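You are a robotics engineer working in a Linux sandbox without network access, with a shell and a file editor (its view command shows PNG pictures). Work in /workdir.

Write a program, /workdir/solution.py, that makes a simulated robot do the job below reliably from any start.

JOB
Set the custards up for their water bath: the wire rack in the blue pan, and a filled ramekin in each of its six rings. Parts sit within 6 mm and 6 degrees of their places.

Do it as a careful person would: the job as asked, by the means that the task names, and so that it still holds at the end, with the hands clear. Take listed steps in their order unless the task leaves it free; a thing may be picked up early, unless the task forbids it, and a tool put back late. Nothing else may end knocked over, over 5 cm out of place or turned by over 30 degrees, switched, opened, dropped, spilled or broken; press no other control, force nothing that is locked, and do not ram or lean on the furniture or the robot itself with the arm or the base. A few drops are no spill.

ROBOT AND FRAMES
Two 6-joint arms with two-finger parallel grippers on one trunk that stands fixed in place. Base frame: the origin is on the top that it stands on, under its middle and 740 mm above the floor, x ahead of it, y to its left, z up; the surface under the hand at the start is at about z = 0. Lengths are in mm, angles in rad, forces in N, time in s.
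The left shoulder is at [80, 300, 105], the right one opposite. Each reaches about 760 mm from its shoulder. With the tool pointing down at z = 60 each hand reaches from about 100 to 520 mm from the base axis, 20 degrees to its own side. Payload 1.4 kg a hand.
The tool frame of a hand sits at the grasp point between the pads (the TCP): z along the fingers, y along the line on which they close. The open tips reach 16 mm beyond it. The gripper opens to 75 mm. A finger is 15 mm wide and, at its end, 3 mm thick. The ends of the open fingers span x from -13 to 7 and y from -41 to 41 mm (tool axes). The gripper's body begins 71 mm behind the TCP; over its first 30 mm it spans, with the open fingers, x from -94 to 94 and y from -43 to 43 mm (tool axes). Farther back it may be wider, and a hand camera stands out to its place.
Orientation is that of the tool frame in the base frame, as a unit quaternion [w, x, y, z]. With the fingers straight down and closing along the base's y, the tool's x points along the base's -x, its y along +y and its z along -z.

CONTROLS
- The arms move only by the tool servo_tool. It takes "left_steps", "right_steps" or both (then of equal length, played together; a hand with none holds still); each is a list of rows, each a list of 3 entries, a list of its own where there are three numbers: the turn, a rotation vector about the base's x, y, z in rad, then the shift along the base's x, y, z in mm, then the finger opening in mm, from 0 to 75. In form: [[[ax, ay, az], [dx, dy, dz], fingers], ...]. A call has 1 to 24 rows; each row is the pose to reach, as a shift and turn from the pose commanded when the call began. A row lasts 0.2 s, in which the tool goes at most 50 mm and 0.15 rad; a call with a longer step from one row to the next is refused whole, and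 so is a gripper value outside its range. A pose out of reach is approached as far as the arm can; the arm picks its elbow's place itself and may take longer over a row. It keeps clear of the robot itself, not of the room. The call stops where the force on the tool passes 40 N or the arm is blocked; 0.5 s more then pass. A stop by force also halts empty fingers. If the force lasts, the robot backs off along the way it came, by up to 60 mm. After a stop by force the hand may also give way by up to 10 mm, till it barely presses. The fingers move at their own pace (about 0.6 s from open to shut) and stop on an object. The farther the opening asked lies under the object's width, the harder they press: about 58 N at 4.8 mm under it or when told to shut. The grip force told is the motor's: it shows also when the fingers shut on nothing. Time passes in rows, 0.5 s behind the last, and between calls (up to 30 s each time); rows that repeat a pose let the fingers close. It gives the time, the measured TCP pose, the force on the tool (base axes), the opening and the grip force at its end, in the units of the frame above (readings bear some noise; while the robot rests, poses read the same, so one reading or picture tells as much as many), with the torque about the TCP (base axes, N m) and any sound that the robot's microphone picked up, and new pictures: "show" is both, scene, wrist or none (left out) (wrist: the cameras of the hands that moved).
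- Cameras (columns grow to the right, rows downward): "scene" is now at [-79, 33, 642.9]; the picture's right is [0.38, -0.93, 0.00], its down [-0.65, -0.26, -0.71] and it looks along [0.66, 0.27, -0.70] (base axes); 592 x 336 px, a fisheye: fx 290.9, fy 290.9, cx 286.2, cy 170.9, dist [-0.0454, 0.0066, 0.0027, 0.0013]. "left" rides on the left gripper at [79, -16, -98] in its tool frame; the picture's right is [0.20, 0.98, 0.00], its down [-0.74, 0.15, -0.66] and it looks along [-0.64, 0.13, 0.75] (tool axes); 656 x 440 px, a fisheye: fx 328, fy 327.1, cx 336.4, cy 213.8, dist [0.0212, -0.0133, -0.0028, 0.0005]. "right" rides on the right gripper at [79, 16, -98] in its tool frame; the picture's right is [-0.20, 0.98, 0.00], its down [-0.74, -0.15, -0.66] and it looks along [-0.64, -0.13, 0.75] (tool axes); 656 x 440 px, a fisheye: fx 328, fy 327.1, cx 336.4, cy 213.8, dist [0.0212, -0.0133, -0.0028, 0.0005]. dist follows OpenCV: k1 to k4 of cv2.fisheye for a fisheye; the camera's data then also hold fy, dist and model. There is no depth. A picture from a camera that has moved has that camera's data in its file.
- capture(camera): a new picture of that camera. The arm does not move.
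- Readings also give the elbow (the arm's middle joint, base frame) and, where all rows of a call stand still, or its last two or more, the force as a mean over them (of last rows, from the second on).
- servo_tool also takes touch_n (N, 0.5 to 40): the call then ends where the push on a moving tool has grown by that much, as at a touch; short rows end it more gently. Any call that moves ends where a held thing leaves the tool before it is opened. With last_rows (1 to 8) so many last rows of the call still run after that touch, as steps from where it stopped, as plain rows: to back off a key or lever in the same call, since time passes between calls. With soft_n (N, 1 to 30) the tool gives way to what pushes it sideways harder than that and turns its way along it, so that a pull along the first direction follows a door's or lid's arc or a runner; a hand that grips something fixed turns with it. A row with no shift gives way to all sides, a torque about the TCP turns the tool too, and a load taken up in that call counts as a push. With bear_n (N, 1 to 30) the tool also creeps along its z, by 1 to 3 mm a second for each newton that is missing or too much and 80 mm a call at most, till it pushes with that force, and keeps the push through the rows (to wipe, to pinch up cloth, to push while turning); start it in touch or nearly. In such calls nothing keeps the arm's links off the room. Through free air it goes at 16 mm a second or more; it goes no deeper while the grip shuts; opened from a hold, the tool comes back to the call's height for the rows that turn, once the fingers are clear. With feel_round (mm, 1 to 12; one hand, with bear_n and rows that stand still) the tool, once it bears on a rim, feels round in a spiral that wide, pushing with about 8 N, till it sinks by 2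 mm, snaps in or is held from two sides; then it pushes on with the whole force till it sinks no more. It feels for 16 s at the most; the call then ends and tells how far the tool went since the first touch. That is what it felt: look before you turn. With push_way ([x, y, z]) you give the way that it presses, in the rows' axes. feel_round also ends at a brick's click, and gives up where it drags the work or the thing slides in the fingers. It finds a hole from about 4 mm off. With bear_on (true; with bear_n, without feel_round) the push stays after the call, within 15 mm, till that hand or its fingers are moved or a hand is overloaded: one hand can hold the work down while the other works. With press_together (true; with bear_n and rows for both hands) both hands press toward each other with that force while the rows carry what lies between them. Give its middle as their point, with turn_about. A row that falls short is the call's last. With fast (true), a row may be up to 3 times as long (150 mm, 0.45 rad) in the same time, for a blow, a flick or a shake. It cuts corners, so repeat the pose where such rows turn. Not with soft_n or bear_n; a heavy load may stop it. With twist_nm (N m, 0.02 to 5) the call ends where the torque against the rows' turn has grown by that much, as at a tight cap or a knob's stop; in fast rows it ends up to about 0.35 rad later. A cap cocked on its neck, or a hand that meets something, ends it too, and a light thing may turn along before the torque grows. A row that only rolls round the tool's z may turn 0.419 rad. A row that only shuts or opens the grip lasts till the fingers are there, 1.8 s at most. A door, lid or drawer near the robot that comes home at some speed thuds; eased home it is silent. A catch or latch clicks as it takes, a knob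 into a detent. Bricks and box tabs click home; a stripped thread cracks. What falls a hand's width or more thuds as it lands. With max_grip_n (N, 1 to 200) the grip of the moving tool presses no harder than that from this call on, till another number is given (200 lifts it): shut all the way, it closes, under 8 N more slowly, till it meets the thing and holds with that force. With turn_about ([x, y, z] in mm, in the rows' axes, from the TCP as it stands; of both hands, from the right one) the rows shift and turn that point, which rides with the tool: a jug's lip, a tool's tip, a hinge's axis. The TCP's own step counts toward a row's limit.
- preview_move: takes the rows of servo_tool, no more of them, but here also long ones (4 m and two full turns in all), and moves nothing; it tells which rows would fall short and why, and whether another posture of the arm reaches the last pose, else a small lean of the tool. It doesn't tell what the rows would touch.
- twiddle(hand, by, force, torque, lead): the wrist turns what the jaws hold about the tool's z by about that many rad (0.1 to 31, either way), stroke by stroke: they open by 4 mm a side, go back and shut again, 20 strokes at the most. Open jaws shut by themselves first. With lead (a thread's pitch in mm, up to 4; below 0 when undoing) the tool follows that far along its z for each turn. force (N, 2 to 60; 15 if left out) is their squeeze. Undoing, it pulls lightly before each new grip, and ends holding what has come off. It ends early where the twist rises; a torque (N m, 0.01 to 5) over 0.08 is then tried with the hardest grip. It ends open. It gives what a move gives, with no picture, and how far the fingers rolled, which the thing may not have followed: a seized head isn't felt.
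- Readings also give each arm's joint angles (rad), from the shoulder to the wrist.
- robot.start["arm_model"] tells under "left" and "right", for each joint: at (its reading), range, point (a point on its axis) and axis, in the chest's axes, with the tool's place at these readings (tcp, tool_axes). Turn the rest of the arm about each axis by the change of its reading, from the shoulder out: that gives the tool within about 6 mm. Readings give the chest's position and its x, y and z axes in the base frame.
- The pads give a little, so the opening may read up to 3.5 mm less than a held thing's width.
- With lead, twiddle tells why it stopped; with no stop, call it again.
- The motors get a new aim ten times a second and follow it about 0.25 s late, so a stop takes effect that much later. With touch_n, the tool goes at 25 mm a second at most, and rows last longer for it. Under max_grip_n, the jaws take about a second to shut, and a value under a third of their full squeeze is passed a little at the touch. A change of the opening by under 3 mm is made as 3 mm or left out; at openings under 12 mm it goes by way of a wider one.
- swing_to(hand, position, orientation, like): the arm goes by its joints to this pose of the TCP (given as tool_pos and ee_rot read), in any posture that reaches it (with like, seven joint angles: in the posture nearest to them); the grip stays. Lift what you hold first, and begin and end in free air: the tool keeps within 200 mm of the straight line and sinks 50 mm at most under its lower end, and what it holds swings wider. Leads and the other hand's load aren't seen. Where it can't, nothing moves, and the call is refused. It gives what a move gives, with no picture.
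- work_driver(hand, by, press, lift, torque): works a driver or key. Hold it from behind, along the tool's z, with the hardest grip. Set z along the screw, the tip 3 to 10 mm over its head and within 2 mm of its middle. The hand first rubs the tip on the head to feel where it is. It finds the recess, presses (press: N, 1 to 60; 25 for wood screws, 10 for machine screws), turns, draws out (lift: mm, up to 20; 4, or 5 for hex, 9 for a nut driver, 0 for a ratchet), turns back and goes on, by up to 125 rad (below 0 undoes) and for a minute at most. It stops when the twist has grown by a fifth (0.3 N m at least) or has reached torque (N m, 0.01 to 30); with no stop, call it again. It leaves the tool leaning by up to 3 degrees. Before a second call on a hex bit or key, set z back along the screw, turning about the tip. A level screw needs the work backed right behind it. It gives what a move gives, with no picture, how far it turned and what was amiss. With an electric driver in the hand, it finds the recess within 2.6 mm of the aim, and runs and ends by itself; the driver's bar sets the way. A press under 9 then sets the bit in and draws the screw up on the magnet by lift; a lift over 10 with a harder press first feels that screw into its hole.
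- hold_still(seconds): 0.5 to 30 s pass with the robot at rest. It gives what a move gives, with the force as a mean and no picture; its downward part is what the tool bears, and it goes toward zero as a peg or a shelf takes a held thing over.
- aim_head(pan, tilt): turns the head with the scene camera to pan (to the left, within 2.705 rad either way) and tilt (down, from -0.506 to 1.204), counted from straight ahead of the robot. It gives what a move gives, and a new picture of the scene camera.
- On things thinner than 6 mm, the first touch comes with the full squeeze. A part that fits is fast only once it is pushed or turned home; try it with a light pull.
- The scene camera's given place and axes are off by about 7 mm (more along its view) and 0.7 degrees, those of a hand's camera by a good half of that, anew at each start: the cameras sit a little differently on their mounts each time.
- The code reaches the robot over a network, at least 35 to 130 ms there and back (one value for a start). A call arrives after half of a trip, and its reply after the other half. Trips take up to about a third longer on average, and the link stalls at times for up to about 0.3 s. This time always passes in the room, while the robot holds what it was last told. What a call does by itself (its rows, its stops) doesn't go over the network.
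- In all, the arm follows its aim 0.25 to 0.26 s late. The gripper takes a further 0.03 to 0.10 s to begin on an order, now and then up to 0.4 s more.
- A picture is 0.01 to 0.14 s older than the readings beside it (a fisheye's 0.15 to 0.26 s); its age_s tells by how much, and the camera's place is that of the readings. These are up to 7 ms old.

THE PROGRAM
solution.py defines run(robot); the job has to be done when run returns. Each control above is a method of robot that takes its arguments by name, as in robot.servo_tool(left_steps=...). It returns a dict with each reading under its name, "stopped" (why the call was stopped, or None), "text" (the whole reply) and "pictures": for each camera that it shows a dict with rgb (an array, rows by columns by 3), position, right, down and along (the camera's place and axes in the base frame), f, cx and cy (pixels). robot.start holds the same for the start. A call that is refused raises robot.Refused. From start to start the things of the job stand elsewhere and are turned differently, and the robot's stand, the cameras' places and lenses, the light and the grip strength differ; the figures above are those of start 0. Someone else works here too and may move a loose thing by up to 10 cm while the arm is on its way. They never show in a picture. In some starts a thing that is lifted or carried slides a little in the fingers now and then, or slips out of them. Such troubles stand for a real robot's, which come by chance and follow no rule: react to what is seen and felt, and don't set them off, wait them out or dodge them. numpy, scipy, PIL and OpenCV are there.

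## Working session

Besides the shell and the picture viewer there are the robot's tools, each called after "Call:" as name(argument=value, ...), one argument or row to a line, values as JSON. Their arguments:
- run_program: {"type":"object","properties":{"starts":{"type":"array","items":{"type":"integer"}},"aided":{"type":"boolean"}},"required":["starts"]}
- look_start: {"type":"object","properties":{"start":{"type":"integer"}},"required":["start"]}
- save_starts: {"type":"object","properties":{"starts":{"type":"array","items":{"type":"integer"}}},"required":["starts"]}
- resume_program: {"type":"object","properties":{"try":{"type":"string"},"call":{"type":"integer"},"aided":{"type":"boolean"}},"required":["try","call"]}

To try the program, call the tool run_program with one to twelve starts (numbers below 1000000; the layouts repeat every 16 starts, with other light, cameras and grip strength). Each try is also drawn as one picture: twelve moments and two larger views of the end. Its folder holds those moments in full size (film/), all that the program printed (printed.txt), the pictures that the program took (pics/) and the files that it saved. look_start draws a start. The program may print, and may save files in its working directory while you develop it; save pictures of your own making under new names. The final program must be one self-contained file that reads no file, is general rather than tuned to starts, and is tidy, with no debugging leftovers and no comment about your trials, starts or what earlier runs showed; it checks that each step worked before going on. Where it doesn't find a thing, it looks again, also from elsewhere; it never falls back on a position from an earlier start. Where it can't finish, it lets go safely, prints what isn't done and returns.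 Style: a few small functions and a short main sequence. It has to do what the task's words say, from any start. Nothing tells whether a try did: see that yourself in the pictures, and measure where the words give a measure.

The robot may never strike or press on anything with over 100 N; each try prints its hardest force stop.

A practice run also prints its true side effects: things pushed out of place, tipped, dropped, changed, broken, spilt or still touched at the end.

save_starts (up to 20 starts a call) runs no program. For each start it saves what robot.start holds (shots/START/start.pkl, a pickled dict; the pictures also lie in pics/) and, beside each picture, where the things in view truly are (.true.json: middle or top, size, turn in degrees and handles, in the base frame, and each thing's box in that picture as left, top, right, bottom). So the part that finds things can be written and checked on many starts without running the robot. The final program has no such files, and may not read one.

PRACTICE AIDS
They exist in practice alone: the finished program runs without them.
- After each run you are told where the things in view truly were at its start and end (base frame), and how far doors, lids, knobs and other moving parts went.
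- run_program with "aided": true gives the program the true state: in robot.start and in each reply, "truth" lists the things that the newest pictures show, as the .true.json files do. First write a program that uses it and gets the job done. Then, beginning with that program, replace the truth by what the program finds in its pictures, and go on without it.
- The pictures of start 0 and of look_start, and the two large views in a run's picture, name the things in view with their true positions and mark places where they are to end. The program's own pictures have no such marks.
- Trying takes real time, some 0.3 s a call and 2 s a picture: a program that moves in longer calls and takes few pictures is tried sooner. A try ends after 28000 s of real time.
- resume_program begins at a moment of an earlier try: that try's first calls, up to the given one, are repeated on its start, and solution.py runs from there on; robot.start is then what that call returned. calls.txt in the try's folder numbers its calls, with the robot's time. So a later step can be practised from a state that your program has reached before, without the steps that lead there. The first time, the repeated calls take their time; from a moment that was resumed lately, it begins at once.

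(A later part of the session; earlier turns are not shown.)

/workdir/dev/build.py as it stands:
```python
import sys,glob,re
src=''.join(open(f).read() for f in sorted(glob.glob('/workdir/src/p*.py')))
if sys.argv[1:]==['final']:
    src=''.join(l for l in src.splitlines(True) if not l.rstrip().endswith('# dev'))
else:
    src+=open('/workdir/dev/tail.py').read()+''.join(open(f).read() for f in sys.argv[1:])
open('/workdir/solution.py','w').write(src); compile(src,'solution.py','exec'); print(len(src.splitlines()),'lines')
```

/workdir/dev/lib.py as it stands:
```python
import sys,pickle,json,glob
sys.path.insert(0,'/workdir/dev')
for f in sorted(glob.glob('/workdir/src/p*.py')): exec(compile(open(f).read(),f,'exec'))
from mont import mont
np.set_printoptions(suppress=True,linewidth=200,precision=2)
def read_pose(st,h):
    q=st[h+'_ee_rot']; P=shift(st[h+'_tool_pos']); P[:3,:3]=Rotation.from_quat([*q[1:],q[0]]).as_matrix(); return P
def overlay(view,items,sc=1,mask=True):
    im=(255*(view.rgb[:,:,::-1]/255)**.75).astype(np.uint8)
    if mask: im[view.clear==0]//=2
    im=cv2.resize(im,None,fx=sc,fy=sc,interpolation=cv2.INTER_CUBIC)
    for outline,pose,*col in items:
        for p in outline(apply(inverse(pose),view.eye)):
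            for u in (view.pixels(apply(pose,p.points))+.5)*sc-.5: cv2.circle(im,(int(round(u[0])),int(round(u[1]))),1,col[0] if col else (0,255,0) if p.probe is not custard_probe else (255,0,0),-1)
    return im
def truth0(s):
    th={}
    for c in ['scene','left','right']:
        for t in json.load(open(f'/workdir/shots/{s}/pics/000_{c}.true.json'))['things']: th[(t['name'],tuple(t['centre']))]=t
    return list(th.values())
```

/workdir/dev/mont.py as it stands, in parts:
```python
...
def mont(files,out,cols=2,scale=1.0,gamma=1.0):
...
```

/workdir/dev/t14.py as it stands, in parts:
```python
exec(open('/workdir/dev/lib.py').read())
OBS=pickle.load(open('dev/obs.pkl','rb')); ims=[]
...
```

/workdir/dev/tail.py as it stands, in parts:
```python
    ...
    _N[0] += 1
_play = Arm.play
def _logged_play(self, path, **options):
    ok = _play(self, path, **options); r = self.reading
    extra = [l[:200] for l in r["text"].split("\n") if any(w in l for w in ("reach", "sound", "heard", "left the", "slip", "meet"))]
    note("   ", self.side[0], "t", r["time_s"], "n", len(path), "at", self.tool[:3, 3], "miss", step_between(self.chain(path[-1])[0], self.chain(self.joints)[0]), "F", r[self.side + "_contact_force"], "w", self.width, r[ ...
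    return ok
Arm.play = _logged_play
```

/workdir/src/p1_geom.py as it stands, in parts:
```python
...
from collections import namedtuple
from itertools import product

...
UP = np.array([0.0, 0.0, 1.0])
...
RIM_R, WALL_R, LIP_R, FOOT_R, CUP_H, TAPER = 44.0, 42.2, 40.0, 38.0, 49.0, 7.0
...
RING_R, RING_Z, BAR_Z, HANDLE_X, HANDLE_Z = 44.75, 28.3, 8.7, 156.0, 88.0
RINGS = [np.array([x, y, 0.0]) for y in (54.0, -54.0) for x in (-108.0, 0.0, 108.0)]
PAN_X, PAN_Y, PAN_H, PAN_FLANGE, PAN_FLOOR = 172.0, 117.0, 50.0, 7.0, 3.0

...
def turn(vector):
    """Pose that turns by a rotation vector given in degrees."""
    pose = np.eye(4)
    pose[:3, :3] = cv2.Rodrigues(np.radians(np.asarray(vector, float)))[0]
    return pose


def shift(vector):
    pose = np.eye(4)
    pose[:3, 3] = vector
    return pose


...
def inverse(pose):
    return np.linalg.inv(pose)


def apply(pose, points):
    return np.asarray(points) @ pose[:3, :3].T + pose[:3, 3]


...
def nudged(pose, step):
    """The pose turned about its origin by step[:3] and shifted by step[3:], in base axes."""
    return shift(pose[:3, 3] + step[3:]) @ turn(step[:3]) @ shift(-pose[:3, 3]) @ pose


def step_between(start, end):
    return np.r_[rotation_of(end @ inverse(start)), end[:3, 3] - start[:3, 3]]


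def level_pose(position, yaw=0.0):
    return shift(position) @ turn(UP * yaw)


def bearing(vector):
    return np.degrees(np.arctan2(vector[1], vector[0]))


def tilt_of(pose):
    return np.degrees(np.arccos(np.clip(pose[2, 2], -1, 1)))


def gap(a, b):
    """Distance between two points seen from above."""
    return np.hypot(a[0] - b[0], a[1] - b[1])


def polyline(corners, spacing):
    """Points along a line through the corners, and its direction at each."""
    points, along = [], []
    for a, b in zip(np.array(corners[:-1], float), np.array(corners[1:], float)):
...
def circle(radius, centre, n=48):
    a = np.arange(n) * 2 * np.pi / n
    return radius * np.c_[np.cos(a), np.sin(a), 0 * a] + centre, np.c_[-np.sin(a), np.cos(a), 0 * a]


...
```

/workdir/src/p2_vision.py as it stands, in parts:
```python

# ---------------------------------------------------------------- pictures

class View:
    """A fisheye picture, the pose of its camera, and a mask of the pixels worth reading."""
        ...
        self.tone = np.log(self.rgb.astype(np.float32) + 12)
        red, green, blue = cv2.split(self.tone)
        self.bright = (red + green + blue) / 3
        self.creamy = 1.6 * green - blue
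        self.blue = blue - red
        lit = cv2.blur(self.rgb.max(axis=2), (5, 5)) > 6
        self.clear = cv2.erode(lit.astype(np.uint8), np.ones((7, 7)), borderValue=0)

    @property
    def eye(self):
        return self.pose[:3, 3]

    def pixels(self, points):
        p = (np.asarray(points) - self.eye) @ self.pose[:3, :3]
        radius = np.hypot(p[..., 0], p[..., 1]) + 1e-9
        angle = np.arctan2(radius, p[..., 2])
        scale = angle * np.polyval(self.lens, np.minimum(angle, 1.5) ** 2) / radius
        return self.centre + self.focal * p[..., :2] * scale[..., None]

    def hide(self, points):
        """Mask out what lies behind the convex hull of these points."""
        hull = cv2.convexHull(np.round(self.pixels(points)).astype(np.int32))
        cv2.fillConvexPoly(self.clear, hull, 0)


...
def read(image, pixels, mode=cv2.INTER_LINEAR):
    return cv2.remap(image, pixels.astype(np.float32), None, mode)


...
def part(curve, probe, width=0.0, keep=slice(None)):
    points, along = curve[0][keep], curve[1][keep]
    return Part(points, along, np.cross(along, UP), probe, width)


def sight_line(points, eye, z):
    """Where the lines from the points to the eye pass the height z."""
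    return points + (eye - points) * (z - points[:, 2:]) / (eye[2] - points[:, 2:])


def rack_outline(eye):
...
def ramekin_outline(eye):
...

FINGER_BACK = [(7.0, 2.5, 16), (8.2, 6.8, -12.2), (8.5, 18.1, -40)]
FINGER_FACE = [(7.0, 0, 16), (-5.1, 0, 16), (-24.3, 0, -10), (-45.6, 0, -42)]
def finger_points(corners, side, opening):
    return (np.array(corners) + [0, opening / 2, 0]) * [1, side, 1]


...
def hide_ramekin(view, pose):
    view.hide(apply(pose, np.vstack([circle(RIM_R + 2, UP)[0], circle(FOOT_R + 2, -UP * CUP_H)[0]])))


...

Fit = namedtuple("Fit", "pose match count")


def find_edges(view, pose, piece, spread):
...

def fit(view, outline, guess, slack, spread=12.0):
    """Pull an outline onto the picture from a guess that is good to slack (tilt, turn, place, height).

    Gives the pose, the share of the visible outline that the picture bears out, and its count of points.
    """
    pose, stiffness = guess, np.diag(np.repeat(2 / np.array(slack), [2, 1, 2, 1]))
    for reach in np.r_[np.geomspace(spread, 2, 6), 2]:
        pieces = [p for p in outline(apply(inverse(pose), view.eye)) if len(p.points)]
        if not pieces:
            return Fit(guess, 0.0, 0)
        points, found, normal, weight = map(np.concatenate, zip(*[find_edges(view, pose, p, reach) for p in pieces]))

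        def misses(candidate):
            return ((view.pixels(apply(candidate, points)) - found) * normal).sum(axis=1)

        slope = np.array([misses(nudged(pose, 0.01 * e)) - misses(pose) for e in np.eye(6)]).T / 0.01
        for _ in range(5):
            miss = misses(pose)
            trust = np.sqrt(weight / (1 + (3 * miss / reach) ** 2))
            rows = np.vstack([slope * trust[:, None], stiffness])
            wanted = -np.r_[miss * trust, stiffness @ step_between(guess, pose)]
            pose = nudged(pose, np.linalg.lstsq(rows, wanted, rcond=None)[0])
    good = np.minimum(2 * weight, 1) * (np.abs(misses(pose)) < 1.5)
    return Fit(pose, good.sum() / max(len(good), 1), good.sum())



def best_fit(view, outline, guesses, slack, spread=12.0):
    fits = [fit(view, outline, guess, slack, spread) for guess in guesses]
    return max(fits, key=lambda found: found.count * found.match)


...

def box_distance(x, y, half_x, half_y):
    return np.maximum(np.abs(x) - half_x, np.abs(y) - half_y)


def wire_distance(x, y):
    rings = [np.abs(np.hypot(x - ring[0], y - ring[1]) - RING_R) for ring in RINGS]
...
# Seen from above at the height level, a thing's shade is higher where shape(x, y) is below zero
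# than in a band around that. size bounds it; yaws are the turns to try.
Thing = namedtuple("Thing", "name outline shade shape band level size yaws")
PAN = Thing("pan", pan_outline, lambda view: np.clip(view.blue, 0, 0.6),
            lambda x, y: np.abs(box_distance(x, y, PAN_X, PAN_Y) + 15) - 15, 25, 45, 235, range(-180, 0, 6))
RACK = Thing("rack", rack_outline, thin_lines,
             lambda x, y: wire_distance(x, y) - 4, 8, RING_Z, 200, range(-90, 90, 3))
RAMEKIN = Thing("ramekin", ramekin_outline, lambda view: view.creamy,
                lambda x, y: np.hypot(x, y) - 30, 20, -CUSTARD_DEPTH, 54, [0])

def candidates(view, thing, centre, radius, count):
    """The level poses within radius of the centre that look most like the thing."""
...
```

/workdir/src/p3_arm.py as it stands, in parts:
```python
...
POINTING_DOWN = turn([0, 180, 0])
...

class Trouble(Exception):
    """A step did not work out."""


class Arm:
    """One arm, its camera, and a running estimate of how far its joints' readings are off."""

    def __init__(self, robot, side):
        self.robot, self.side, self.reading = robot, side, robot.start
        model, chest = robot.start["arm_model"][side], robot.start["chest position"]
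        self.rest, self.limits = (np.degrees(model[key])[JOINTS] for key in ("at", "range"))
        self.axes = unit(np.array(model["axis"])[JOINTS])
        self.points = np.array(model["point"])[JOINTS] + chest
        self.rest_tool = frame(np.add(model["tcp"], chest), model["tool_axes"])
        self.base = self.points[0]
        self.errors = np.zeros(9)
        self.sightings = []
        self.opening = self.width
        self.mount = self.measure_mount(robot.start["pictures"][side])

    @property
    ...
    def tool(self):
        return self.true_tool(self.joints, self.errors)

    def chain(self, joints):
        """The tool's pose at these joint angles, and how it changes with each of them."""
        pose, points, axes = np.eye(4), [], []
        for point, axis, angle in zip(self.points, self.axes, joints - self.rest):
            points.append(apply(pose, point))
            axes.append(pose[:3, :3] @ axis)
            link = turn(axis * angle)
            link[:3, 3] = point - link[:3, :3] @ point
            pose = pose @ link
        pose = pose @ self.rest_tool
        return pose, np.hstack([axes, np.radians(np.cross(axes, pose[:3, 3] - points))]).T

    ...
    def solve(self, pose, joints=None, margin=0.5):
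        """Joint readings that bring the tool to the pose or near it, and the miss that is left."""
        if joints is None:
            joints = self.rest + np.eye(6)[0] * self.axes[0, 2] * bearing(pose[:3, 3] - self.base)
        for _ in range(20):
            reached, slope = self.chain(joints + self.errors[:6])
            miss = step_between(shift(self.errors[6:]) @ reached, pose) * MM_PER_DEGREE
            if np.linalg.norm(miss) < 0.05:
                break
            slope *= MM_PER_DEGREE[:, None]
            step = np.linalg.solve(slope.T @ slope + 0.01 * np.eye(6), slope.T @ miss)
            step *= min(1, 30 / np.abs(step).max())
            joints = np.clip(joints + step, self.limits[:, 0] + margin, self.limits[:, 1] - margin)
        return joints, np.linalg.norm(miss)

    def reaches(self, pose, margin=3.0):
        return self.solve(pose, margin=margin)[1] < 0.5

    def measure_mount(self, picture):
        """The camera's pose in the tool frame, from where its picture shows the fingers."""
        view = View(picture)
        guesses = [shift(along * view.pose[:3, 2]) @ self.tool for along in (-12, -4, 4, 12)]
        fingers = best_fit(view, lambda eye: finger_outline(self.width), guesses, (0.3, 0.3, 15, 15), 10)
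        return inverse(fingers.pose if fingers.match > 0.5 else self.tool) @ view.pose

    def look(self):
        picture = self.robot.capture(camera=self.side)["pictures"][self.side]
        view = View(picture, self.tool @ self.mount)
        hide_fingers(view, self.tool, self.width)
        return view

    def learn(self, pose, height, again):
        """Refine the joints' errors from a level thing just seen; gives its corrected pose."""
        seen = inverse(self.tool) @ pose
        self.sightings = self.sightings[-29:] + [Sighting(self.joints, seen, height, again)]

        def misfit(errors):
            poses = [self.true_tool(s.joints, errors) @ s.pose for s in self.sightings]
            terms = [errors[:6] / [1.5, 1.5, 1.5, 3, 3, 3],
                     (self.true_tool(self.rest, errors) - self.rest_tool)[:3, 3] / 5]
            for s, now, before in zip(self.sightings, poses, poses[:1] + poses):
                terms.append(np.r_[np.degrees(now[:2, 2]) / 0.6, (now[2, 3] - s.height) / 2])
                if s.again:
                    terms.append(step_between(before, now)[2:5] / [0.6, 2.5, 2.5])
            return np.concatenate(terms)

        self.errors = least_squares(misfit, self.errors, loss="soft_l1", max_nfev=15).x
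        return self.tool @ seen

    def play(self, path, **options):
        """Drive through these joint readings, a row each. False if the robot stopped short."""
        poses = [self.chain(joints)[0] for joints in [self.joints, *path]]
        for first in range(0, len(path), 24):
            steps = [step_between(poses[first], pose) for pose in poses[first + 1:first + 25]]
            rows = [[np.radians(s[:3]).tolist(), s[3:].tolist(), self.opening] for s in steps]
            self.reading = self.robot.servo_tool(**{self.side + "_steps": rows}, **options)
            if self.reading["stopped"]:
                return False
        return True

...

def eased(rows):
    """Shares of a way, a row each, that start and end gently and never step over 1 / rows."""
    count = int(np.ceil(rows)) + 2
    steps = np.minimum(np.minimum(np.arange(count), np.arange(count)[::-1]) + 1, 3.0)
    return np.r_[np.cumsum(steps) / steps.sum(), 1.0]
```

```bash
cd /workdir; python3 - <<'E'
p='/workdir/src/p1_geom.py'; s=open(p).read()
s=s.replace('''def tilt_of(pose):''','''def heading_of(pose):
    return bearing(pose[:3, 0])


def facing(pose, heading, period=0.01):
    """The pose turned about its own z, by a multiple of the period, to face the heading."""
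    angle = bearing(pose[:3, :3].T @ turn(UP * heading)[:3, 0])
    return pose @ turn(UP * period * round(angle / period))


def levelled(pose, height):
    return level_pose([*pose[:2, 3], height], heading_of(pose))


def tilt_of(pose):''')
s=s.replace('''def gap(a, b):
    """Distance between two points seen from above."""
    return np.hypot(a[0] - b[0], a[1] - b[1])
''','''def gap(a, b):
    """Distance between two poses seen from above."""
    return np.linalg.norm(a[:2, 3] - b[:2, 3])


def box_distance(x, y, half_x, half_y):
    return np.maximum(np.abs(x) - half_x, np.abs(y) - half_y)
''')
s=s.replace("RINGS = [np.array([x, y, 0.0]) for y in (54.0, -54.0) for x in (-108.0, 0.0, 108.0)]","RINGS = [np.array([x, y, 0.0]) for y in (54.0, -54.0) for x in (-108.0, 0.0, 108.0)]\nSEAT_Z = 58.5")
open(p,'w').write(s)

p='/workdir/src/p2_vision.py'; s=open(p).read()
s=s.replace('''def box_distance(x, y, half_x, half_y):
    return np.maximum(np.abs(x) - half_x, np.abs(y) - half_y)


''','')
s=s.replace('''def fit(view, outline, guess, slack, spread=12.0):''','''def fit(view, outline, guess, slack, spread=10.0):''')
s=s.replace("    for reach in np.r_[np.geomspace(spread, 2, 6), 2]:","    for reach in np.r_[np.geomspace(spread * view.focal[0] / np.linalg.norm(guess[:3, 3] - view.eye), 2, 6), 2]:")
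s=s.replace('''def best_fit(view, outline, guesses, slack, spread=12.0):
    fits = [fit(view, outline, guess, slack, spread) for guess in guesses]
    return max(fits, key=lambda found: found.count * found.match)''','''def best_fit(view, outline, guesses, slack, spread=10.0):
    fits = [fit(view, outline, guess, slack, spread) for guess in guesses]
    return max(fits, key=lambda found: found.count * found.match ** 2, default=Fit(np.eye(4), 0.0, 0))''')
s=s.replace('''FINGER_BACK =''','''def bath_outline(cups, eye):
    """What the pan's wall and the ramekins at these poses leave in sight of the rack, and those ramekins."""
    parts = []
    for piece in rack_outline(eye):
        x, y, _ = sight_line(piece.points, eye, PAN_H - PAN_FLOOR).T
        seen = box_distance(x, y, PAN_X - PAN_FLANGE, PAN_Y - PAN_FLANGE) < -2
        for cup, depth in product(cups, (0, 15, 30, 45)):
            centre = cup[:3, 3] - UP * depth
            seen &= (np.linalg.norm(sight_line(piece.points, eye, centre[2]) - centre, axis=1)
                     > RIM_R + 1.5 - depth / 8) | (piece.points[:, 2] > centre[2])
        seen |= piece.points[:, 2] > SEAT_Z
        parts.append(part(piece, piece.probe, piece.width, seen))
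    for cup in cups:
        for piece in ramekin_outline(apply(inverse(cup), eye)):
            parts.append(part((apply(cup, piece.points), piece.along @ cup[:3, :3].T), piece.probe, piece.width))
    return parts


FINGER_BACK =''',1)
s=s.replace('''# than in a band around that. size bounds it; yaws are the turns to try.
Thing = namedtuple("Thing", "name outline shade shape band level size yaws")''','''# than in a band around that. size bounds it; yaws are the turns to try; a turn by period leaves it alike.
Thing = namedtuple("Thing", "name outline shade shape band level size yaws period")''')
s=s.replace("235, range(-180, 0, 6))","235, range(-180, 0, 6), 180)").replace("200, range(-90, 90, 3))","200, range(-90, 90, 3), 180)").replace("54, [0])","54, [0], 0.01)")
s+='''

def leanings(pose):
    return [nudged(pose, np.r_[x, y, 0, 0, 0, 0]) for x, y in ((0, 0), (11, 0), (-11, 0), (0, 11), (0, -11))]


def locate(view, thing, guess, radius=40, slack=CLOSE):
    """The pose of a thing last known at the guess; if it is not there, it is sought within the radius."""
    found = fit(view, thing.outline, guess, slack)
    if found.match < 0.8:
        near = [facing(pose, heading_of(guess), thing.period) for pose in candidates(view, thing, guess[:3, 3], radius, 5)]
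        other = best_fit(view, thing.outline, leanings(guess) + near, LOOSE)
        note("   search", thing.name, found.match, int(found.count), "->", other.match, int(other.count))  # dev
        if other.match > found.match + 0.1 and other.count > found.count:
            found = other
    snap(thing.name, view, [(thing.outline, found.pose)]); note(thing.name, found.match, int(found.count), p6(found.pose), "d", step_between(guess, found.pose))  # dev
    if found.match < 0.6 or found.count < 35:
        raise Trouble(f"cannot see the {thing.name}")
    return facing(found.pose, heading_of(guess), thing.period)


def ramekins_in(view, centre, radius, tries, slack):
    """The poses of the ramekins that the picture shows within the radius of the centre."""
    cups = []
    for guess in candidates(view, RAMEKIN, np.r_[centre[:2], CUP_H + 5], radius, tries):
        found = fit(view, ramekin_outline, guess, slack)
        if 0.25 < found.match < 0.9:
            found = best_fit(view, ramekin_outline, leanings(guess), slack)
        if found.match > 0.72 and found.count > 55 and all(gap(found.pose, cup) > 60 for cup in cups):
            cups.append(found.pose)
        if found.match > 0.66: note("   cup?", found.match, int(found.count), p6(found.pose))  # dev
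    snap("cups", view, [(ramekin_outline, cup) for cup in cups])  # dev
    return cups
'''
s=s.replace('''Fit = namedtuple("Fit", "pose match count")
''','''Fit = namedtuple("Fit", "pose match count")
LOOSE, CLOSE, AFAR = (6, 6, 20, 12), (1.5, 2, 8, 6), (5, 5, 20, 6)
''')
s=s.replace('''# ---------------------------------------------------------------- pictures
''','''class Trouble(Exception):
    """A step did not work out."""


# ---------------------------------------------------------------- pictures
''')
open(p,'w').write(s)

p='/workdir/src/p3_arm.py'; s=open(p).read()
s=s.replace('''class Trouble(Exception):
    """A step did not work out."""


''','')
s=s.replace("(0.3, 0.3, 15, 15), 10)","(0.3, 0.3, 15, 15), 4)")
s=s.replace("self.base = self.points[0]","self.base = shift(self.points[0] * [1, 1, 0])")
s=s.replace("        self.opening = self.width\n","        self.opening = self.width\n        self.held = np.eye(4)\n")
s=s.replace("bearing(pose[:3, 3] - self.base)","self.bearing_to(pose)")
s=s.replace('''    def chain(self, joints):''','''    @property
    def load(self):
        """The pose of what the hand holds; of the tool, if it holds nothing."""
        return self.tool @ self.held

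    def bearing_to(self, pose):
        return bearing(pose[:3, 3] - self.base[:3, 3])

    def chain(self, joints):''')
a=s.index("    def play(self"); b=s.index("def eased")
s=s[:a]+'''    def play(self, path):
        """Drive through these joint readings, a row each."""
        poses = [self.chain(joints)[0] for joints in [self.joints, *path]]
        for first in range(0, len(path), 24):
            steps = [step_between(poses[first], pose) for pose in poses[first + 1:first + 25]]
            rows = [[np.radians(s[:3]).tolist(), s[3:].tolist(), self.opening] for s in steps]
            self.reading = self.robot.servo_tool(**{self.side + "_steps": rows})
            if self.reading["stopped"]:
                raise Trouble(self.reading["stopped"])

    def move(self, pose, pace=25.0):
        """Take the load straight to the pose, by at most pace mm a row."""
        start = self.load
        step = step_between(start, pose)
        length = max(np.linalg.norm(step[3:]), np.linalg.norm(step[:3]) * 6)
        path = [self.joints]
        for share in eased(length / pace):
            path.append(self.solve(nudged(start, step * share) @ inverse(self.held), path[-1])[0])
        self.play(path[1:])

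    def settle(self, pose, pace=15.0, within=2.0):
        """Move to the pose, then take up what the soft joints leave over."""
        self.move(pose, pace)
        for _ in range(3):
            miss = step_between(self.load, pose)
            if np.linalg.norm(miss * [2, 2, 2, 1, 1, 1]) < within:
                break
            self.move(nudged(self.load, 0.7 * miss))

    def swing(self, pose):
        """Take the empty hand to the pose by turning the joints evenly."""
        start, end = self.joints, self.solve(pose)[0]
        probe = [self.chain(joints)[0] for joints in np.linspace(start, end, 9)]
        steps = np.array([step_between(a, b) for a, b in zip(probe, probe[1:])])
        rows = 8 * max(np.linalg.norm(steps[:, :3], axis=1).max() / 7.5, np.linalg.norm(steps[:, 3:], axis=1).max() / 44)
        self.play([start + (end - start) * share for share in eased(rows)])

    def set_fingers(self, opening):
        self.opening, self.held = opening, np.eye(4)
        self.play([self.joints] * 4)


'''+s[b:]
s=s.replace('''        self.errors = least_squares(misfit, self.errors, loss="soft_l1", max_nfev=15).x
''','''        self.errors = least_squares(misfit, self.errors, loss="soft_l1", max_nfev=15).x
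        note("learn", self.side, self.errors, p6(self.tool @ seen))  # dev
''')
open(p,'w').write(s)
E
cat > src/p4_task.py <<'E'


# ---------------------------------------------------------------- moving about

TRAVEL_Z = 150.0                 # of the empty hand
LOW_Z, HIGH_Z = 126.0, 158.0     # of a carried ramekin's rim: over the others, over the rack's handles
RACK_Z = 80.0                    # of the carried rack's feet
RING_OPENING, WALL_OPENING, VIEW_OPENING = 46.0, 22.0, 75.0


def hand_pose(position, heading, lean):
    """The tool pointing down, its fingers leaning towards the heading."""
    return level_pose(position, heading) @ turn([0, -lean, 0]) @ POINTING_DOWN


def around(arm, heading, radius, height=0.0):
    return arm.base @ turn(UP * heading) @ shift([radius, 0, height])


def rise(arm):
    """Take the empty hand straight up, leaning it outwards as far as the reach demands."""
    if arm.tool[2, 3] < TRAVEL_Z - 10:
        above = shift(UP * (TRAVEL_Z - arm.tool[2, 3])) @ arm.tool
        across = turn(UP * arm.bearing_to(above))[:3, 1]
        poses = [nudged(above, np.r_[-lean * across, 0, 0, 0]) for lean in range(0, 45, 4)]
        arm.move(next(filter(arm.reaches, poses), above), 30)


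def park(arm):
    heading = 45 if arm.side == "left" else -30
    pose = hand_pose(around(arm, heading, 260, TRAVEL_Z)[:3, 3], heading, 10)
    if gap(arm.tool, pose) > 15:
        rise(arm)
        arm.swing(pose)


def look_down_on(arm, target, swivel=0, back=20):
    """A picture of the target from the height of travel."""
    heading = arm.bearing_to(target) + (swivel if gap(target, arm.base) > 230 else 70)
    for lean in range(5, 50, 5):
        spot = level_pose(target[:3, 3], heading) @ shift([-back - 2 * lean, 0, 0])
        spot = around(arm, arm.bearing_to(spot), max(gap(spot, arm.base), 190), TRAVEL_Z)
        pose = hand_pose(spot[:3, 3], heading, lean)
        if arm.reaches(pose):
            rise(arm)
            arm.swing(pose)
            return arm.look()
    raise Trouble("a thing lies out of reach")


def grasp(arm, thing, pose, grip, opening):
    """Bring the open fingers to the grip, a tool pose in the thing's frame, and shut them."""
    arm.set_fingers(opening)
    for height, pace in ((40, 25), (4, 12)):
        arm.move(pose @ shift(UP * height) @ grip, pace)
        seen = locate(arm.look(), thing, pose)
        if gap(seen, pose) > 25:
            raise Trouble(f"the {thing.name} has been moved")
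        pose = seen
    arm.settle(pose @ grip)
    arm.set_fingers(0)
    if arm.width < 1.5:
        raise Trouble(f"the fingers missed the {thing.name}")
    arm.held = inverse(arm.tool) @ pose


def carry(arm, thing, pose, pace=25.0, within=np.inf):
    """Take what the hand holds to the pose and see how it sits in the fingers; gives the picture."""
    arm.settle(pose, pace, within)
    view = arm.look()
    if arm.width < 1.5:
        raise Trouble(f"the {thing.name} slipped out of the fingers")
    arm.held = inverse(arm.tool) @ locate(view, thing, arm.load)
    return view


def lower(arm, pose, give):
    """Ease the load down to the pose or till it rests, which the arm shows by lagging give mm.

    Gives the height over the pose at which it ended.
    """
    over, lag = arm.load[2, 3] - pose[2, 3], 0.0
    while over > 0.5 and lag < give:
        step = min(max(over / 2, 5), 10)
        arm.move(shift(UP * (over - step)) @ pose)
        over, before = arm.load[2, 3] - pose[2, 3], over
        lag += step - (before - over)
    return over


def let_go(arm, opening):
    arm.set_fingers(opening)
    arm.move(shift(UP * 30) @ arm.tool, 12)
    rise(arm)


# ---------------------------------------------------------------- what is known of the table

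class Job:
    def __init__(self, robot):
        self.robot, self.left, self.right = robot, Arm(robot, "left"), Arm(robot, "right")
        self.pan = self.rack = None
        self.rack_set = False
        self.seated = {}    # number of a ring: pose of its ramekin in the rack's frame
        self.loose = []     # poses of the other ramekins

    @property
    def bath(self):
        """The rack as it looks in the pan, with the ramekins set so far."""
        return RACK._replace(outline=partial(bath_outline, list(self.seated.values())))

    def seat(self, ring):
        return self.rack @ shift(RINGS[ring] + UP * SEAT_Z)

    def clearance(self, points):
        """Least distance from the points to the pan, the handles, the leaflet, the ramekins and the arms' feet."""
        x, y, z = apply(inverse(self.pan), points).T
        gaps = [np.maximum(np.abs(box_distance(x, y, PAN_X, PAN_Y) + 3.5) - 3.5, z - PAN_H),
                np.maximum(box_distance(np.abs(x) - HANDLE_X, y, 6.5, 36), z - HANDLE_Z - 10),
                np.maximum(PAN_Y + 15 + 0.4 * z - y, np.abs(x) - 225)]
        posts = [(cup, RIM_R) for cup in self.loose + [self.rack @ cup for cup in self.seated.values()]]
        for post, radius in posts + [(arm.base @ shift(UP * 200), 70) for arm in (self.left, self.right)]:
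            x, y, z = apply(inverse(post), points).T
            gaps.append(np.maximum(np.hypot(x, y) - radius, z))
        return np.min(gaps)


HEAD_AIMS = [(0.0, 0.9), (-0.5, 0.9), (0.55, 0.85), (0.0, 1.15)]


def head_views(job):
    """Pictures of the table from the head, with the arms out of the way."""
    park(job.left)
    park(job.right)
    for pan, tilt in HEAD_AIMS:
        yield View(job.robot.aim_head(pan=pan, tilt=tilt)["pictures"]["scene"])


def find_pan(job):
    for view in head_views(job):
        found = best_fit(view, pan_outline, candidates(view, PAN, np.array([350.0, 150, 0]), 350, 5), (0.3, 5, 20, 1))
        snap("head pan", view, [(pan_outline, found.pose)]); note("head pan", found.match, int(found.count), p6(found.pose))  # dev
        if found.match > 0.6 and found.count > 90:
            return levelled(facing(found.pose, -90, 180), 0)
    raise Trouble("cannot find the pan")


def find_rack(job):
    arm = job.left
    spots = [around(arm, heading, 400) for heading in (40, 70, 5, -30, -60)]
    for spot in spots if job.rack is None else [job.rack] + spots:
        view = look_down_on(arm, spot)
        found = best_fit(view, rack_outline, candidates(view, RACK, spot[:3, 3] * [1, 1, 0], 200, 7), LOOSE)
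        snap("find rack", view, [(rack_outline, found.pose)]); note("find rack", found.match, int(found.count), p6(found.pose))  # dev
        if found.match > 0.7 and found.count > 200:
            return found.pose
    raise Trouble("cannot find the rack")


def calibrate(arm, thing, pose, height, swivels):
    """Learn the arm's errors from several views of a level thing; gives the thing's pose."""
    for count, swivel in enumerate(swivels):
        seen = locate(look_down_on(arm, pose, swivel, 40), thing, pose, 60, LOOSE)
        pose = arm.learn(seen, height, count > 0)
    return pose


def find_ramekins(job):
    """Note the ramekins that are not in their rings, the nearest to the left arm first; gives the picture."""
    seats = [job.seat(ring) for ring in job.seated]
    for view in head_views(job):
        cups = ramekins_in(view, np.array([350.0, 50]), 480, 20, AFAR)
        job.loose = sorted((cup for cup in cups if all(gap(cup, seat) > 50 for seat in seats)),
                           key=partial(gap, job.left.base))
        if job.loose:
            return view
    raise Trouble("cannot find another ramekin")


def free_spot(job, view):
    """A plain, free patch of the table that both arms reach with ease."""
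    colour, handy = cv2.blur(view.blue, (5, 5)), shift([170, 10, 0])

    def cost(spot):
        disc = apply(spot, np.vstack([circle(radius, UP, 16)[0] for radius in (30, 60)]))
        return (gap(spot, handy) + 400 * np.ptp(read(colour, view.pixels(disc)[None]))
                + 5 * max(0, 90 - job.clearance(spot[None, :3, 3])))

    return shift(UP * CUP_H) @ min((shift([x, y, 0]) for x in range(140, 330, 15) for y in range(-110, 140, 15)), key=cost)


# ---------------------------------------------------------------- the rack

def ring_pinch(lean):
    """Fingers inside the two middle rings, both edges of each finger on the wire."""
    return hand_pose(UP * RING_Z, 0, lean) @ shift([8.5, 0, 4])


def move_rack(job):
    arm = job.left
    rack = facing(job.rack, arm.bearing_to(job.rack) - 25, 180)
    plans = [(levelled(rack, height), ring_pinch(lean)) for height in (RACK_Z, 50, 25) for lean in (8, 12, 16, 21)]
    plans = [(lifted, grip) for lifted, grip in plans if arm.reaches(lifted @ grip)]
    if not plans:
        raise Trouble("the rack is out of reach")
    lifted, grip = plans[0]
    grasp(arm, RACK, rack, grip, RING_OPENING)
    carry(arm, RACK, lifted, 15)

    # It is turned well short of the leaflet, and the wrist allows the last of the turn only near the pan.
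    aside = job.pan @ shift([-110, -55, RACK_Z + 20])
    if abs(heading_of(rack) - heading_of(aside)) > 20:
        spot = shift([min(rack[0, 3], aside[0, 3]), rack[1, 3], RACK_Z])
        arm.move(spot @ turn(UP * heading_of(rack)))
        carry(arm, RACK, spot @ turn(UP * max(heading_of(aside), arm.bearing_to(spot) - 105)))
    job.pan = locate(carry(arm, RACK, aside), PAN, job.pan, 130)
    for height in (75, 58):
        job.pan = locate(carry(arm, RACK, levelled(job.pan, job.pan[2, 3] + height), within=2), PAN, job.pan, 130)
    place = levelled(job.pan, job.pan[2, 3] + PAN_FLOOR)
    arm.settle(shift(UP * 30) @ place, 10, 1.5)
    lower(arm, shift(UP * -2) @ place, 16)
    job.rack = arm.load
    let_go(arm, RING_OPENING)


def rack_in_place(job):
    """Whether the rack lies flat in the middle of the pan."""
    view = look_down_on(job.left, job.pan, -job.left.bearing_to(job.pan), 60)
    job.rack = facing(locate(view, job.bath, job.rack, 130), heading_of(job.pan), 180)
    job.pan = locate(view, PAN, job.pan, 130)
    miss = step_between(shift(UP * PAN_FLOOR) @ job.pan, job.rack)
    note("RACK MISS", miss)  # dev
    return np.linalg.norm(miss[:3]) < 3 and np.hypot(*miss[3:5]) < 4 and abs(miss[5]) < 7


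def set_rack(job):
    job.pan = find_pan(job)
    job.rack = find_rack(job)
    if not job.left.sightings:
        job.rack = calibrate(job.left, RACK, job.rack, 0, (20, -40))
    move_rack(job)
    if not rack_in_place(job):
        raise Trouble("the rack does not sit in the middle of the pan")
    job.rack = calibrate(job.left, job.bath, job.rack, PAN_FLOOR, (-35, 35))
    job.pan = shift(UP * -PAN_FLOOR) @ job.rack
    job.rack_set = True


# ---------------------------------------------------------------- the ramekins

HAND = np.vstack([finger_points(corners, side, WALL_OPENING) for side in (-1, 1) for corners in (
    polyline([(7, 2.5, 16), (8, 7, -12), (8.5, 18, -40)], 8)[0], polyline([(-5, 2.5, 16), (-24, 7, -10), (-46, 18, -42)], 8)[0])]
    + list(product((-48, 14, 55, 94), (-40, 0, 40), (-75, -100))))


def wall_pinch(side, lean):
    """Fingers flat on the wall at the ramekin's left or right side, their tips above the custard."""
    return shift([0, side * (WALL_R - 0.8), -4.5]) @ turn([-side * TAPER, 0, 0]) @ hand_pose([0, 0, 0], 0, lean) @ shift([1.5, 0, -11])


def way_out(job, arm, cup):
    """Where a ramekin is lifted to, and from there the nearest place at which the arm moves freely."""
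    heading = arm.bearing_to(cup)
    inner = around(arm, heading, np.clip(gap(cup, arm.base) - 90, 260, 380), HIGH_Z)
    foot = np.linspace(cup[:3, 3], inner[:3, 3], 10) * [1, 1, 0] + UP * (HANDLE_Z - 5)
    x, y, _ = apply(inverse(job.pan), foot).T
    by_handle = box_distance(np.abs(x) - HANDLE_X, y, 6.5, 36).min() < RIM_R + 25
    return levelled(cup, HIGH_Z if by_handle else LOW_Z), inner


def best_posture(job, arm, cup, grip):
    """The cost of working on a ramekin at this pose with this grip, and its frame turned to suit best."""
    options = []
    for swivel in range(-90, 91, 15):
        pose = facing(cup, arm.bearing_to(cup) + swivel)
        options.append((abs(swivel) / 8 + 3 * max(0, 12 - job.clearance(apply(pose @ grip, HAND))), pose))
    for cost, pose in sorted(options, key=lambda option: option[0]):
        if arm.reaches(way_out(job, arm, pose)[0] @ grip) and arm.reaches(pose @ grip):
            return cost, pose
    return np.inf, cup


def best_pinch(job, arm, cup, goal):
    """The grip that suits both the ramekin and its goal best, and the ramekin's frame for it."""
    best = (np.inf, None, None)
    for lean, side in product((12, 17, 22, 27, 32, 37), (-1, 1)):
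        if lean < best[0]:
            grip = wall_pinch(side, lean)
            cost, pose = best_posture(job, arm, cup, grip)
            cost += lean + best_posture(job, arm, goal, grip)[0] if cost < np.inf else 0
            if cost < best[0]:
                best = (cost, grip, pose)
                note("   pinch", side, lean, cost, heading_of(pose) - arm.bearing_to(pose))  # dev
    if best[1] is None:
        raise Trouble("a ramekin is out of reach")
    return best[1:]


def pick_ramekin(job, arm, cup, goal):
    """Take up the loose ramekin nearest to that pose; gives where it stood."""
    seats = [job.seat(ring) for ring in job.seated]
    seen = ramekins_in(look_down_on(arm, cup), cup[:3, 3], 170, 8, LOOSE)
    seen = sorted((other for other in seen if all(gap(other, seat) > 40 for seat in seats)), key=partial(gap, cup))
    if not seen or gap(seen[0], cup) > 60:
        raise Trouble("a ramekin is not where it was seen")
    job.loose = seen[1:] + [other for other in job.loose if all(gap(other, known) > 55 for known in seen + [cup])]
    grip, cup = best_pinch(job, arm, seen[0], goal)
    grasp(arm, RAMEKIN, cup, grip, WALL_OPENING + 6)
    above, inner = way_out(job, arm, cup)
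    carry(arm, RAMEKIN, shift(UP * 25) @ cup, 8)
    arm.move(shift(UP * 4) @ above, 15)
    carry(arm, RAMEKIN, inner, 20)
    return cup


def set_on_table(job, arm, spot):
    spot = best_posture(job, arm, spot, inverse(arm.held))[1]
    above, inner = way_out(job, arm, spot)
    arm.move(inner)
    carry(arm, RAMEKIN, above, 20)
    carry(arm, RAMEKIN, shift(UP * 22) @ spot, 15)
    lower(arm, shift(UP * -8) @ spot, 10)
    cup = arm.load
    let_go(arm, WALL_OPENING)
    return cup


def sight_ring(job, pose, pace, within=np.inf):
    """Carry the ramekin to the pose, and find the rack anew in the same picture."""
    view = carry(job.left, RAMEKIN, pose, pace, within)
    hide_ramekin(view, job.left.load)
    job.rack = locate(view, job.bath, job.rack, 130)
    job.pan = shift(UP * -PAN_FLOOR) @ job.rack


def set_in_ring(job, ring):
    arm = job.left
    sight_ring(job, way_out(job, arm, job.seat(ring))[1], 25)
    seat = best_posture(job, arm, job.seat(ring), inverse(arm.held))[1]
    heading = heading_of(seat)
    sight_ring(job, way_out(job, arm, seat)[0], 20, 3)
    for height in (45, 27):
        sight_ring(job, shift(UP * height) @ facing(job.seat(ring), heading), 12, 2)
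    seat = facing(job.seat(ring), heading)
    arm.settle(shift(UP * 24) @ seat, within=1.5)
    over = lower(arm, shift(UP * -2) @ seat, 10)
    note("OVER", over, step_between(seat, arm.load))  # dev
    let_go(arm, WALL_OPENING)


def check_ring(job, ring):
    """Look whether a ramekin sits level in the middle of the ring, and note it."""
    job.seated.pop(ring, None)
    view = look_down_on(job.left, job.seat(ring), 0, 40)
    cup = locate(view, RAMEKIN, job.seat(ring), slack=LOOSE)
    hide_ramekin(view, cup)
    job.rack = locate(view, job.bath, job.rack)
    cup = inverse(job.rack) @ cup
    miss = cup[:3, 3] - RINGS[ring] - UP * SEAT_Z
    note("RING MISS", ring, miss, tilt_of(cup))  # dev
    if tilt_of(cup) > 4 or np.linalg.norm(miss) > 5:
        raise Trouble(f"the ramekin in ring {ring + 1} does not sit right")
    job.seated[ring] = cup


def fill_ring(job, ring, attempt):
    view = find_ramekins(job)
    cup = job.loose[attempt % len(job.loose)]
    if gap(cup, job.left.base) > 460:
        arm = min(job.left, job.right, key=lambda arm: gap(cup, arm.base))
        if not arm.sightings:
            calibrate(arm, job.bath, job.rack, PAN_FLOOR, (20, -20))
        spot = free_spot(job, view)
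        note("RELAY", arm.side, p6(cup), p6(spot))  # dev
        pick_ramekin(job, arm, cup, spot)
        cup = set_on_table(job, arm, spot)
        park(arm)
    note("FILL", ring, p6(cup))  # dev
    pick_ramekin(job, job.left, cup, job.seat(ring))
    set_in_ring(job, ring)
    check_ring(job, ring)


# ---------------------------------------------------------------- the job

def run(robot):
    job = Job(robot)
    set_rack(job)
    for ring in range(6):
        fill_ring(job, ring, 0)
    park(job.left)
E
sed -i 's/^from itertools import product/from functools import partial\nfrom itertools import product/' src/p1_geom.py
python3 - <<'E'
p='/workdir/dev/tail.py'; s=open(p).read()
a=s.index('_play = Arm.play')
s=s[:a]+'''_play = Arm.play
def _logged_play(self, path):
    try: _play(self, path)
    finally:
        r = self.reading
        extra = [l[:160] for l in r["text"].split("\\n") if any(w in l for w in ("reach", "sound", "heard", "slip", "meet", "thud"))]
        note("    .", self.side[0], "t", r["time_s"], "n", len(path), "at", self.load[:3, 3], "miss", step_between(self.chain(path[-1])[0], self.chain(self.joints)[0]), "F", r[self.side + "_contact_force"], "w", self.width, r["stopped"] or "", extra or "")
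Arm.play = _logged_play
'''
open(p,'w').write(s)
p='/workdir/dev/lib.py'; s=open(p).read()
s+='''
def note(*a): print(*[round(float(x),2) if isinstance(x,(float,np.floating)) else x for x in a])
def snap(*a): pass
def p6(P): return np.r_[P[:3,3],np.degrees(P[:2,2]),bearing(P[:3,0])]
def load_view(run,i):
    tag,rgb,pose,focal,centre,lens,clear,poses=pickle.load(open(f'/workdir/runs/{run}/v{i:03d}.pkl','rb'))
    v=View(dict(rgb=cv2.imdecode(rgb,1),f=focal[0],fy=focal[1],cx=centre[0],cy=centre[1],dist=lens[:4][::-1]),pose); v.clear=cv2.imdecode(clear,0); return v,poses
'''
open(p,'w').write(s)
E
cat > dev/v.py <<'E'
import sys; sys.path.insert(0,'/workdir/dev')
from mont import *
run,cols,scale=sys.argv[1],int(sys.argv[2]),float(sys.argv[3])
mont([cv2.imread(f'/workdir/runs/{run}/v{int(i):03d}.jpg') for i in sys.argv[4:]],'/workdir/pics/a.png',cols,scale)
E
python3 dev/build.py
```

```text
1033 lines
```

Call:
run_program(
  starts=[0],
  aided=true,
)

```text
start 0: the program crashed; ended at 76 s after 49 calls; force stops 0; side effects: none; picture: runs/009_start0/film.png
truly, at the start (base frame, mm): enamel pan middle [395.0, 216.0, 25.0], turned -91.0 degrees; wire rack middle [358.0, 568.0, 47.0], turned -3.0 degrees; filled ramekin middle [194.0, -211.0, 31.0], turned -54.0 degrees; filled ramekin middle [355.0, -171.0, 34.0], turned -76.0 degrees; filled ramekin middle [472.0, -189.0, 34.0], turned -53.0 degrees; filled ramekin middle [174.0, 28.0, 24.0], turned -96.0 degrees; filled ramekin middle [373.0, -53.0, 34.0], turned -7.0 degrees; filled ramekin middle [491.0, -72.0, 34.0], turned 16.0 degrees; ramekin board middle [364.0, -112.0, 5.0], turned -99.0 degrees; bath leaflet middle [623.0, 230.0, 133.0], turned -90.0 degrees
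truly, at the end (base frame, mm): enamel pan middle [395.0, 216.0, 25.0], turned -91.0 degrees; wire rack middle [395.0, 216.0, 51.0], turned -90.0 degrees; filled ramekin middle [194.0, -211.0, 31.0], turned -54.0 degrees; filled ramekin middle [355.0, -171.0, 34.0], turned -76.0 degrees; filled ramekin middle [472.0, -189.0, 34.0], turned -53.0 degrees; filled ramekin middle [174.0, 28.0, 24.0], turned -96.0 degrees; filled ramekin middle [373.0, -53.0, 34.0], turned -7.0 degrees; filled ramekin middle [491.0, -72.0, 34.0], turned 16.0 degrees; bath leaflet middle [623.0, 230.0, 133.0], turned -90.0 degrees; ramekin board middle [364.0, -112.0, 5.0], turned -99.0 degrees
Traceback (most recent call last):
  File "solution.py", line 1001, in run
    set_rack(job)
    ~~~~~~~~^^^^^
  File "solution.py", line 856, in set_rack
    raise Trouble("the rack does not sit in the middle of the pan")
<run_path>.Trouble: the rack does not sit in the middle of the pan
```

```bash
cd /workdir; grep -v -E "^    \. |snap" runs/009_start0/log.txt | cut -c1-150 | head -90
```

```text
head pan 1.0 202 [398.7 214.1  -0.1   0.1  -0.  -90.8]
find rack 0.92 384 [351.  572.4   0.6   1.9  -2.3  -5.2]
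rack 0.93 421 [350.4 572.8   0.5   1.8  -2.3  -5. ] d [ 0.1 -0.1  0.2 -0.6  0.5 -0.1]
learn left [ 0.   0.   0.   0.1 -2.9  0.1  0.7  8.4  0.1] [360.8 568.6  -0.    0.   -0.1  -5.1]
rack 0.93 361 [360.  568.6   0.5   0.1   0.2  -5.4] d [-0.3  0.  -0.3 -0.8 -0.   0.5]
learn left [-0.   0.   0.   0.1 -2.8  0.   0.5  8.2 -0.3] [359.9 568.9   0.2   0.    0.1  -5.5]
rack 0.94 249 [361.2 569.9  -0.3   0.1  -0.1  -5.7] d [ 0.2  0.  -0.2  1.3  1.  -0.5]
rack 0.91 201 [361.6 570.8  -0.6  -0.   -0.1  -5.6] d [ 0.  -0.1  0.2  0.4  0.9 -0.3]
rack 0.89 168 [357.  568.6  68.1   1.3   1.1  -5.4] d [ 0.1 -0.2  0.2 -1.5  1.5  0.6]
rack 0.92 173 [344.  568.3  81.7  -0.9   1.4 -61.8] d [ 0.3 -0.1 -0.1  0.1  0.3  0. ]
rack 0.88 167 [344.8 326.8 102.    0.2  -0.2 -90.8] d [ 0.3  0.2 -0.   0.   0.3 -0.2]
pan 0.92 104 [391.7 216.4   0.4   0.   -0.1 -93.3] d [ 0.1  0.  -2.6 -6.9  2.4  0.4]
rack 0.87 165 [391.2 215.7  75.   -0.1  -0.3 -93.2] d [-0.1 -0.1  0.   0.  -0.1  0. ]
pan 0.9 85 [394.9 214.    0.3   0.1   0.2 -92.9] d [-0.3  0.   0.5  3.2 -2.4 -0.1]
rack 0.89 168 [395.5 213.9  58.6  -0.2   0.2 -92.9] d [-0.1  0.  -0.  -0.1 -0.1  0.1]
pan 0.81 71 [395.4 216.2   0.2   0.2   0.3 -92.7] d [-0.1  0.1  0.1  0.5  2.2 -0.1]
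rack 0.87 404 [393.6 213.7   3.5   0.2   0.7 -92.4] d [-0.5  0.2  0.1 -2.  -2.3  0.7]
pan 1.0 140 [398.7 215.2  -0.1   1.6   1.4 -93.1] d [-1.1  1.4 -0.4  3.3 -1.  -0.2]
RACK MISS [ 0.7 -1.4  0.7 -5.1 -1.5  0.5]
```

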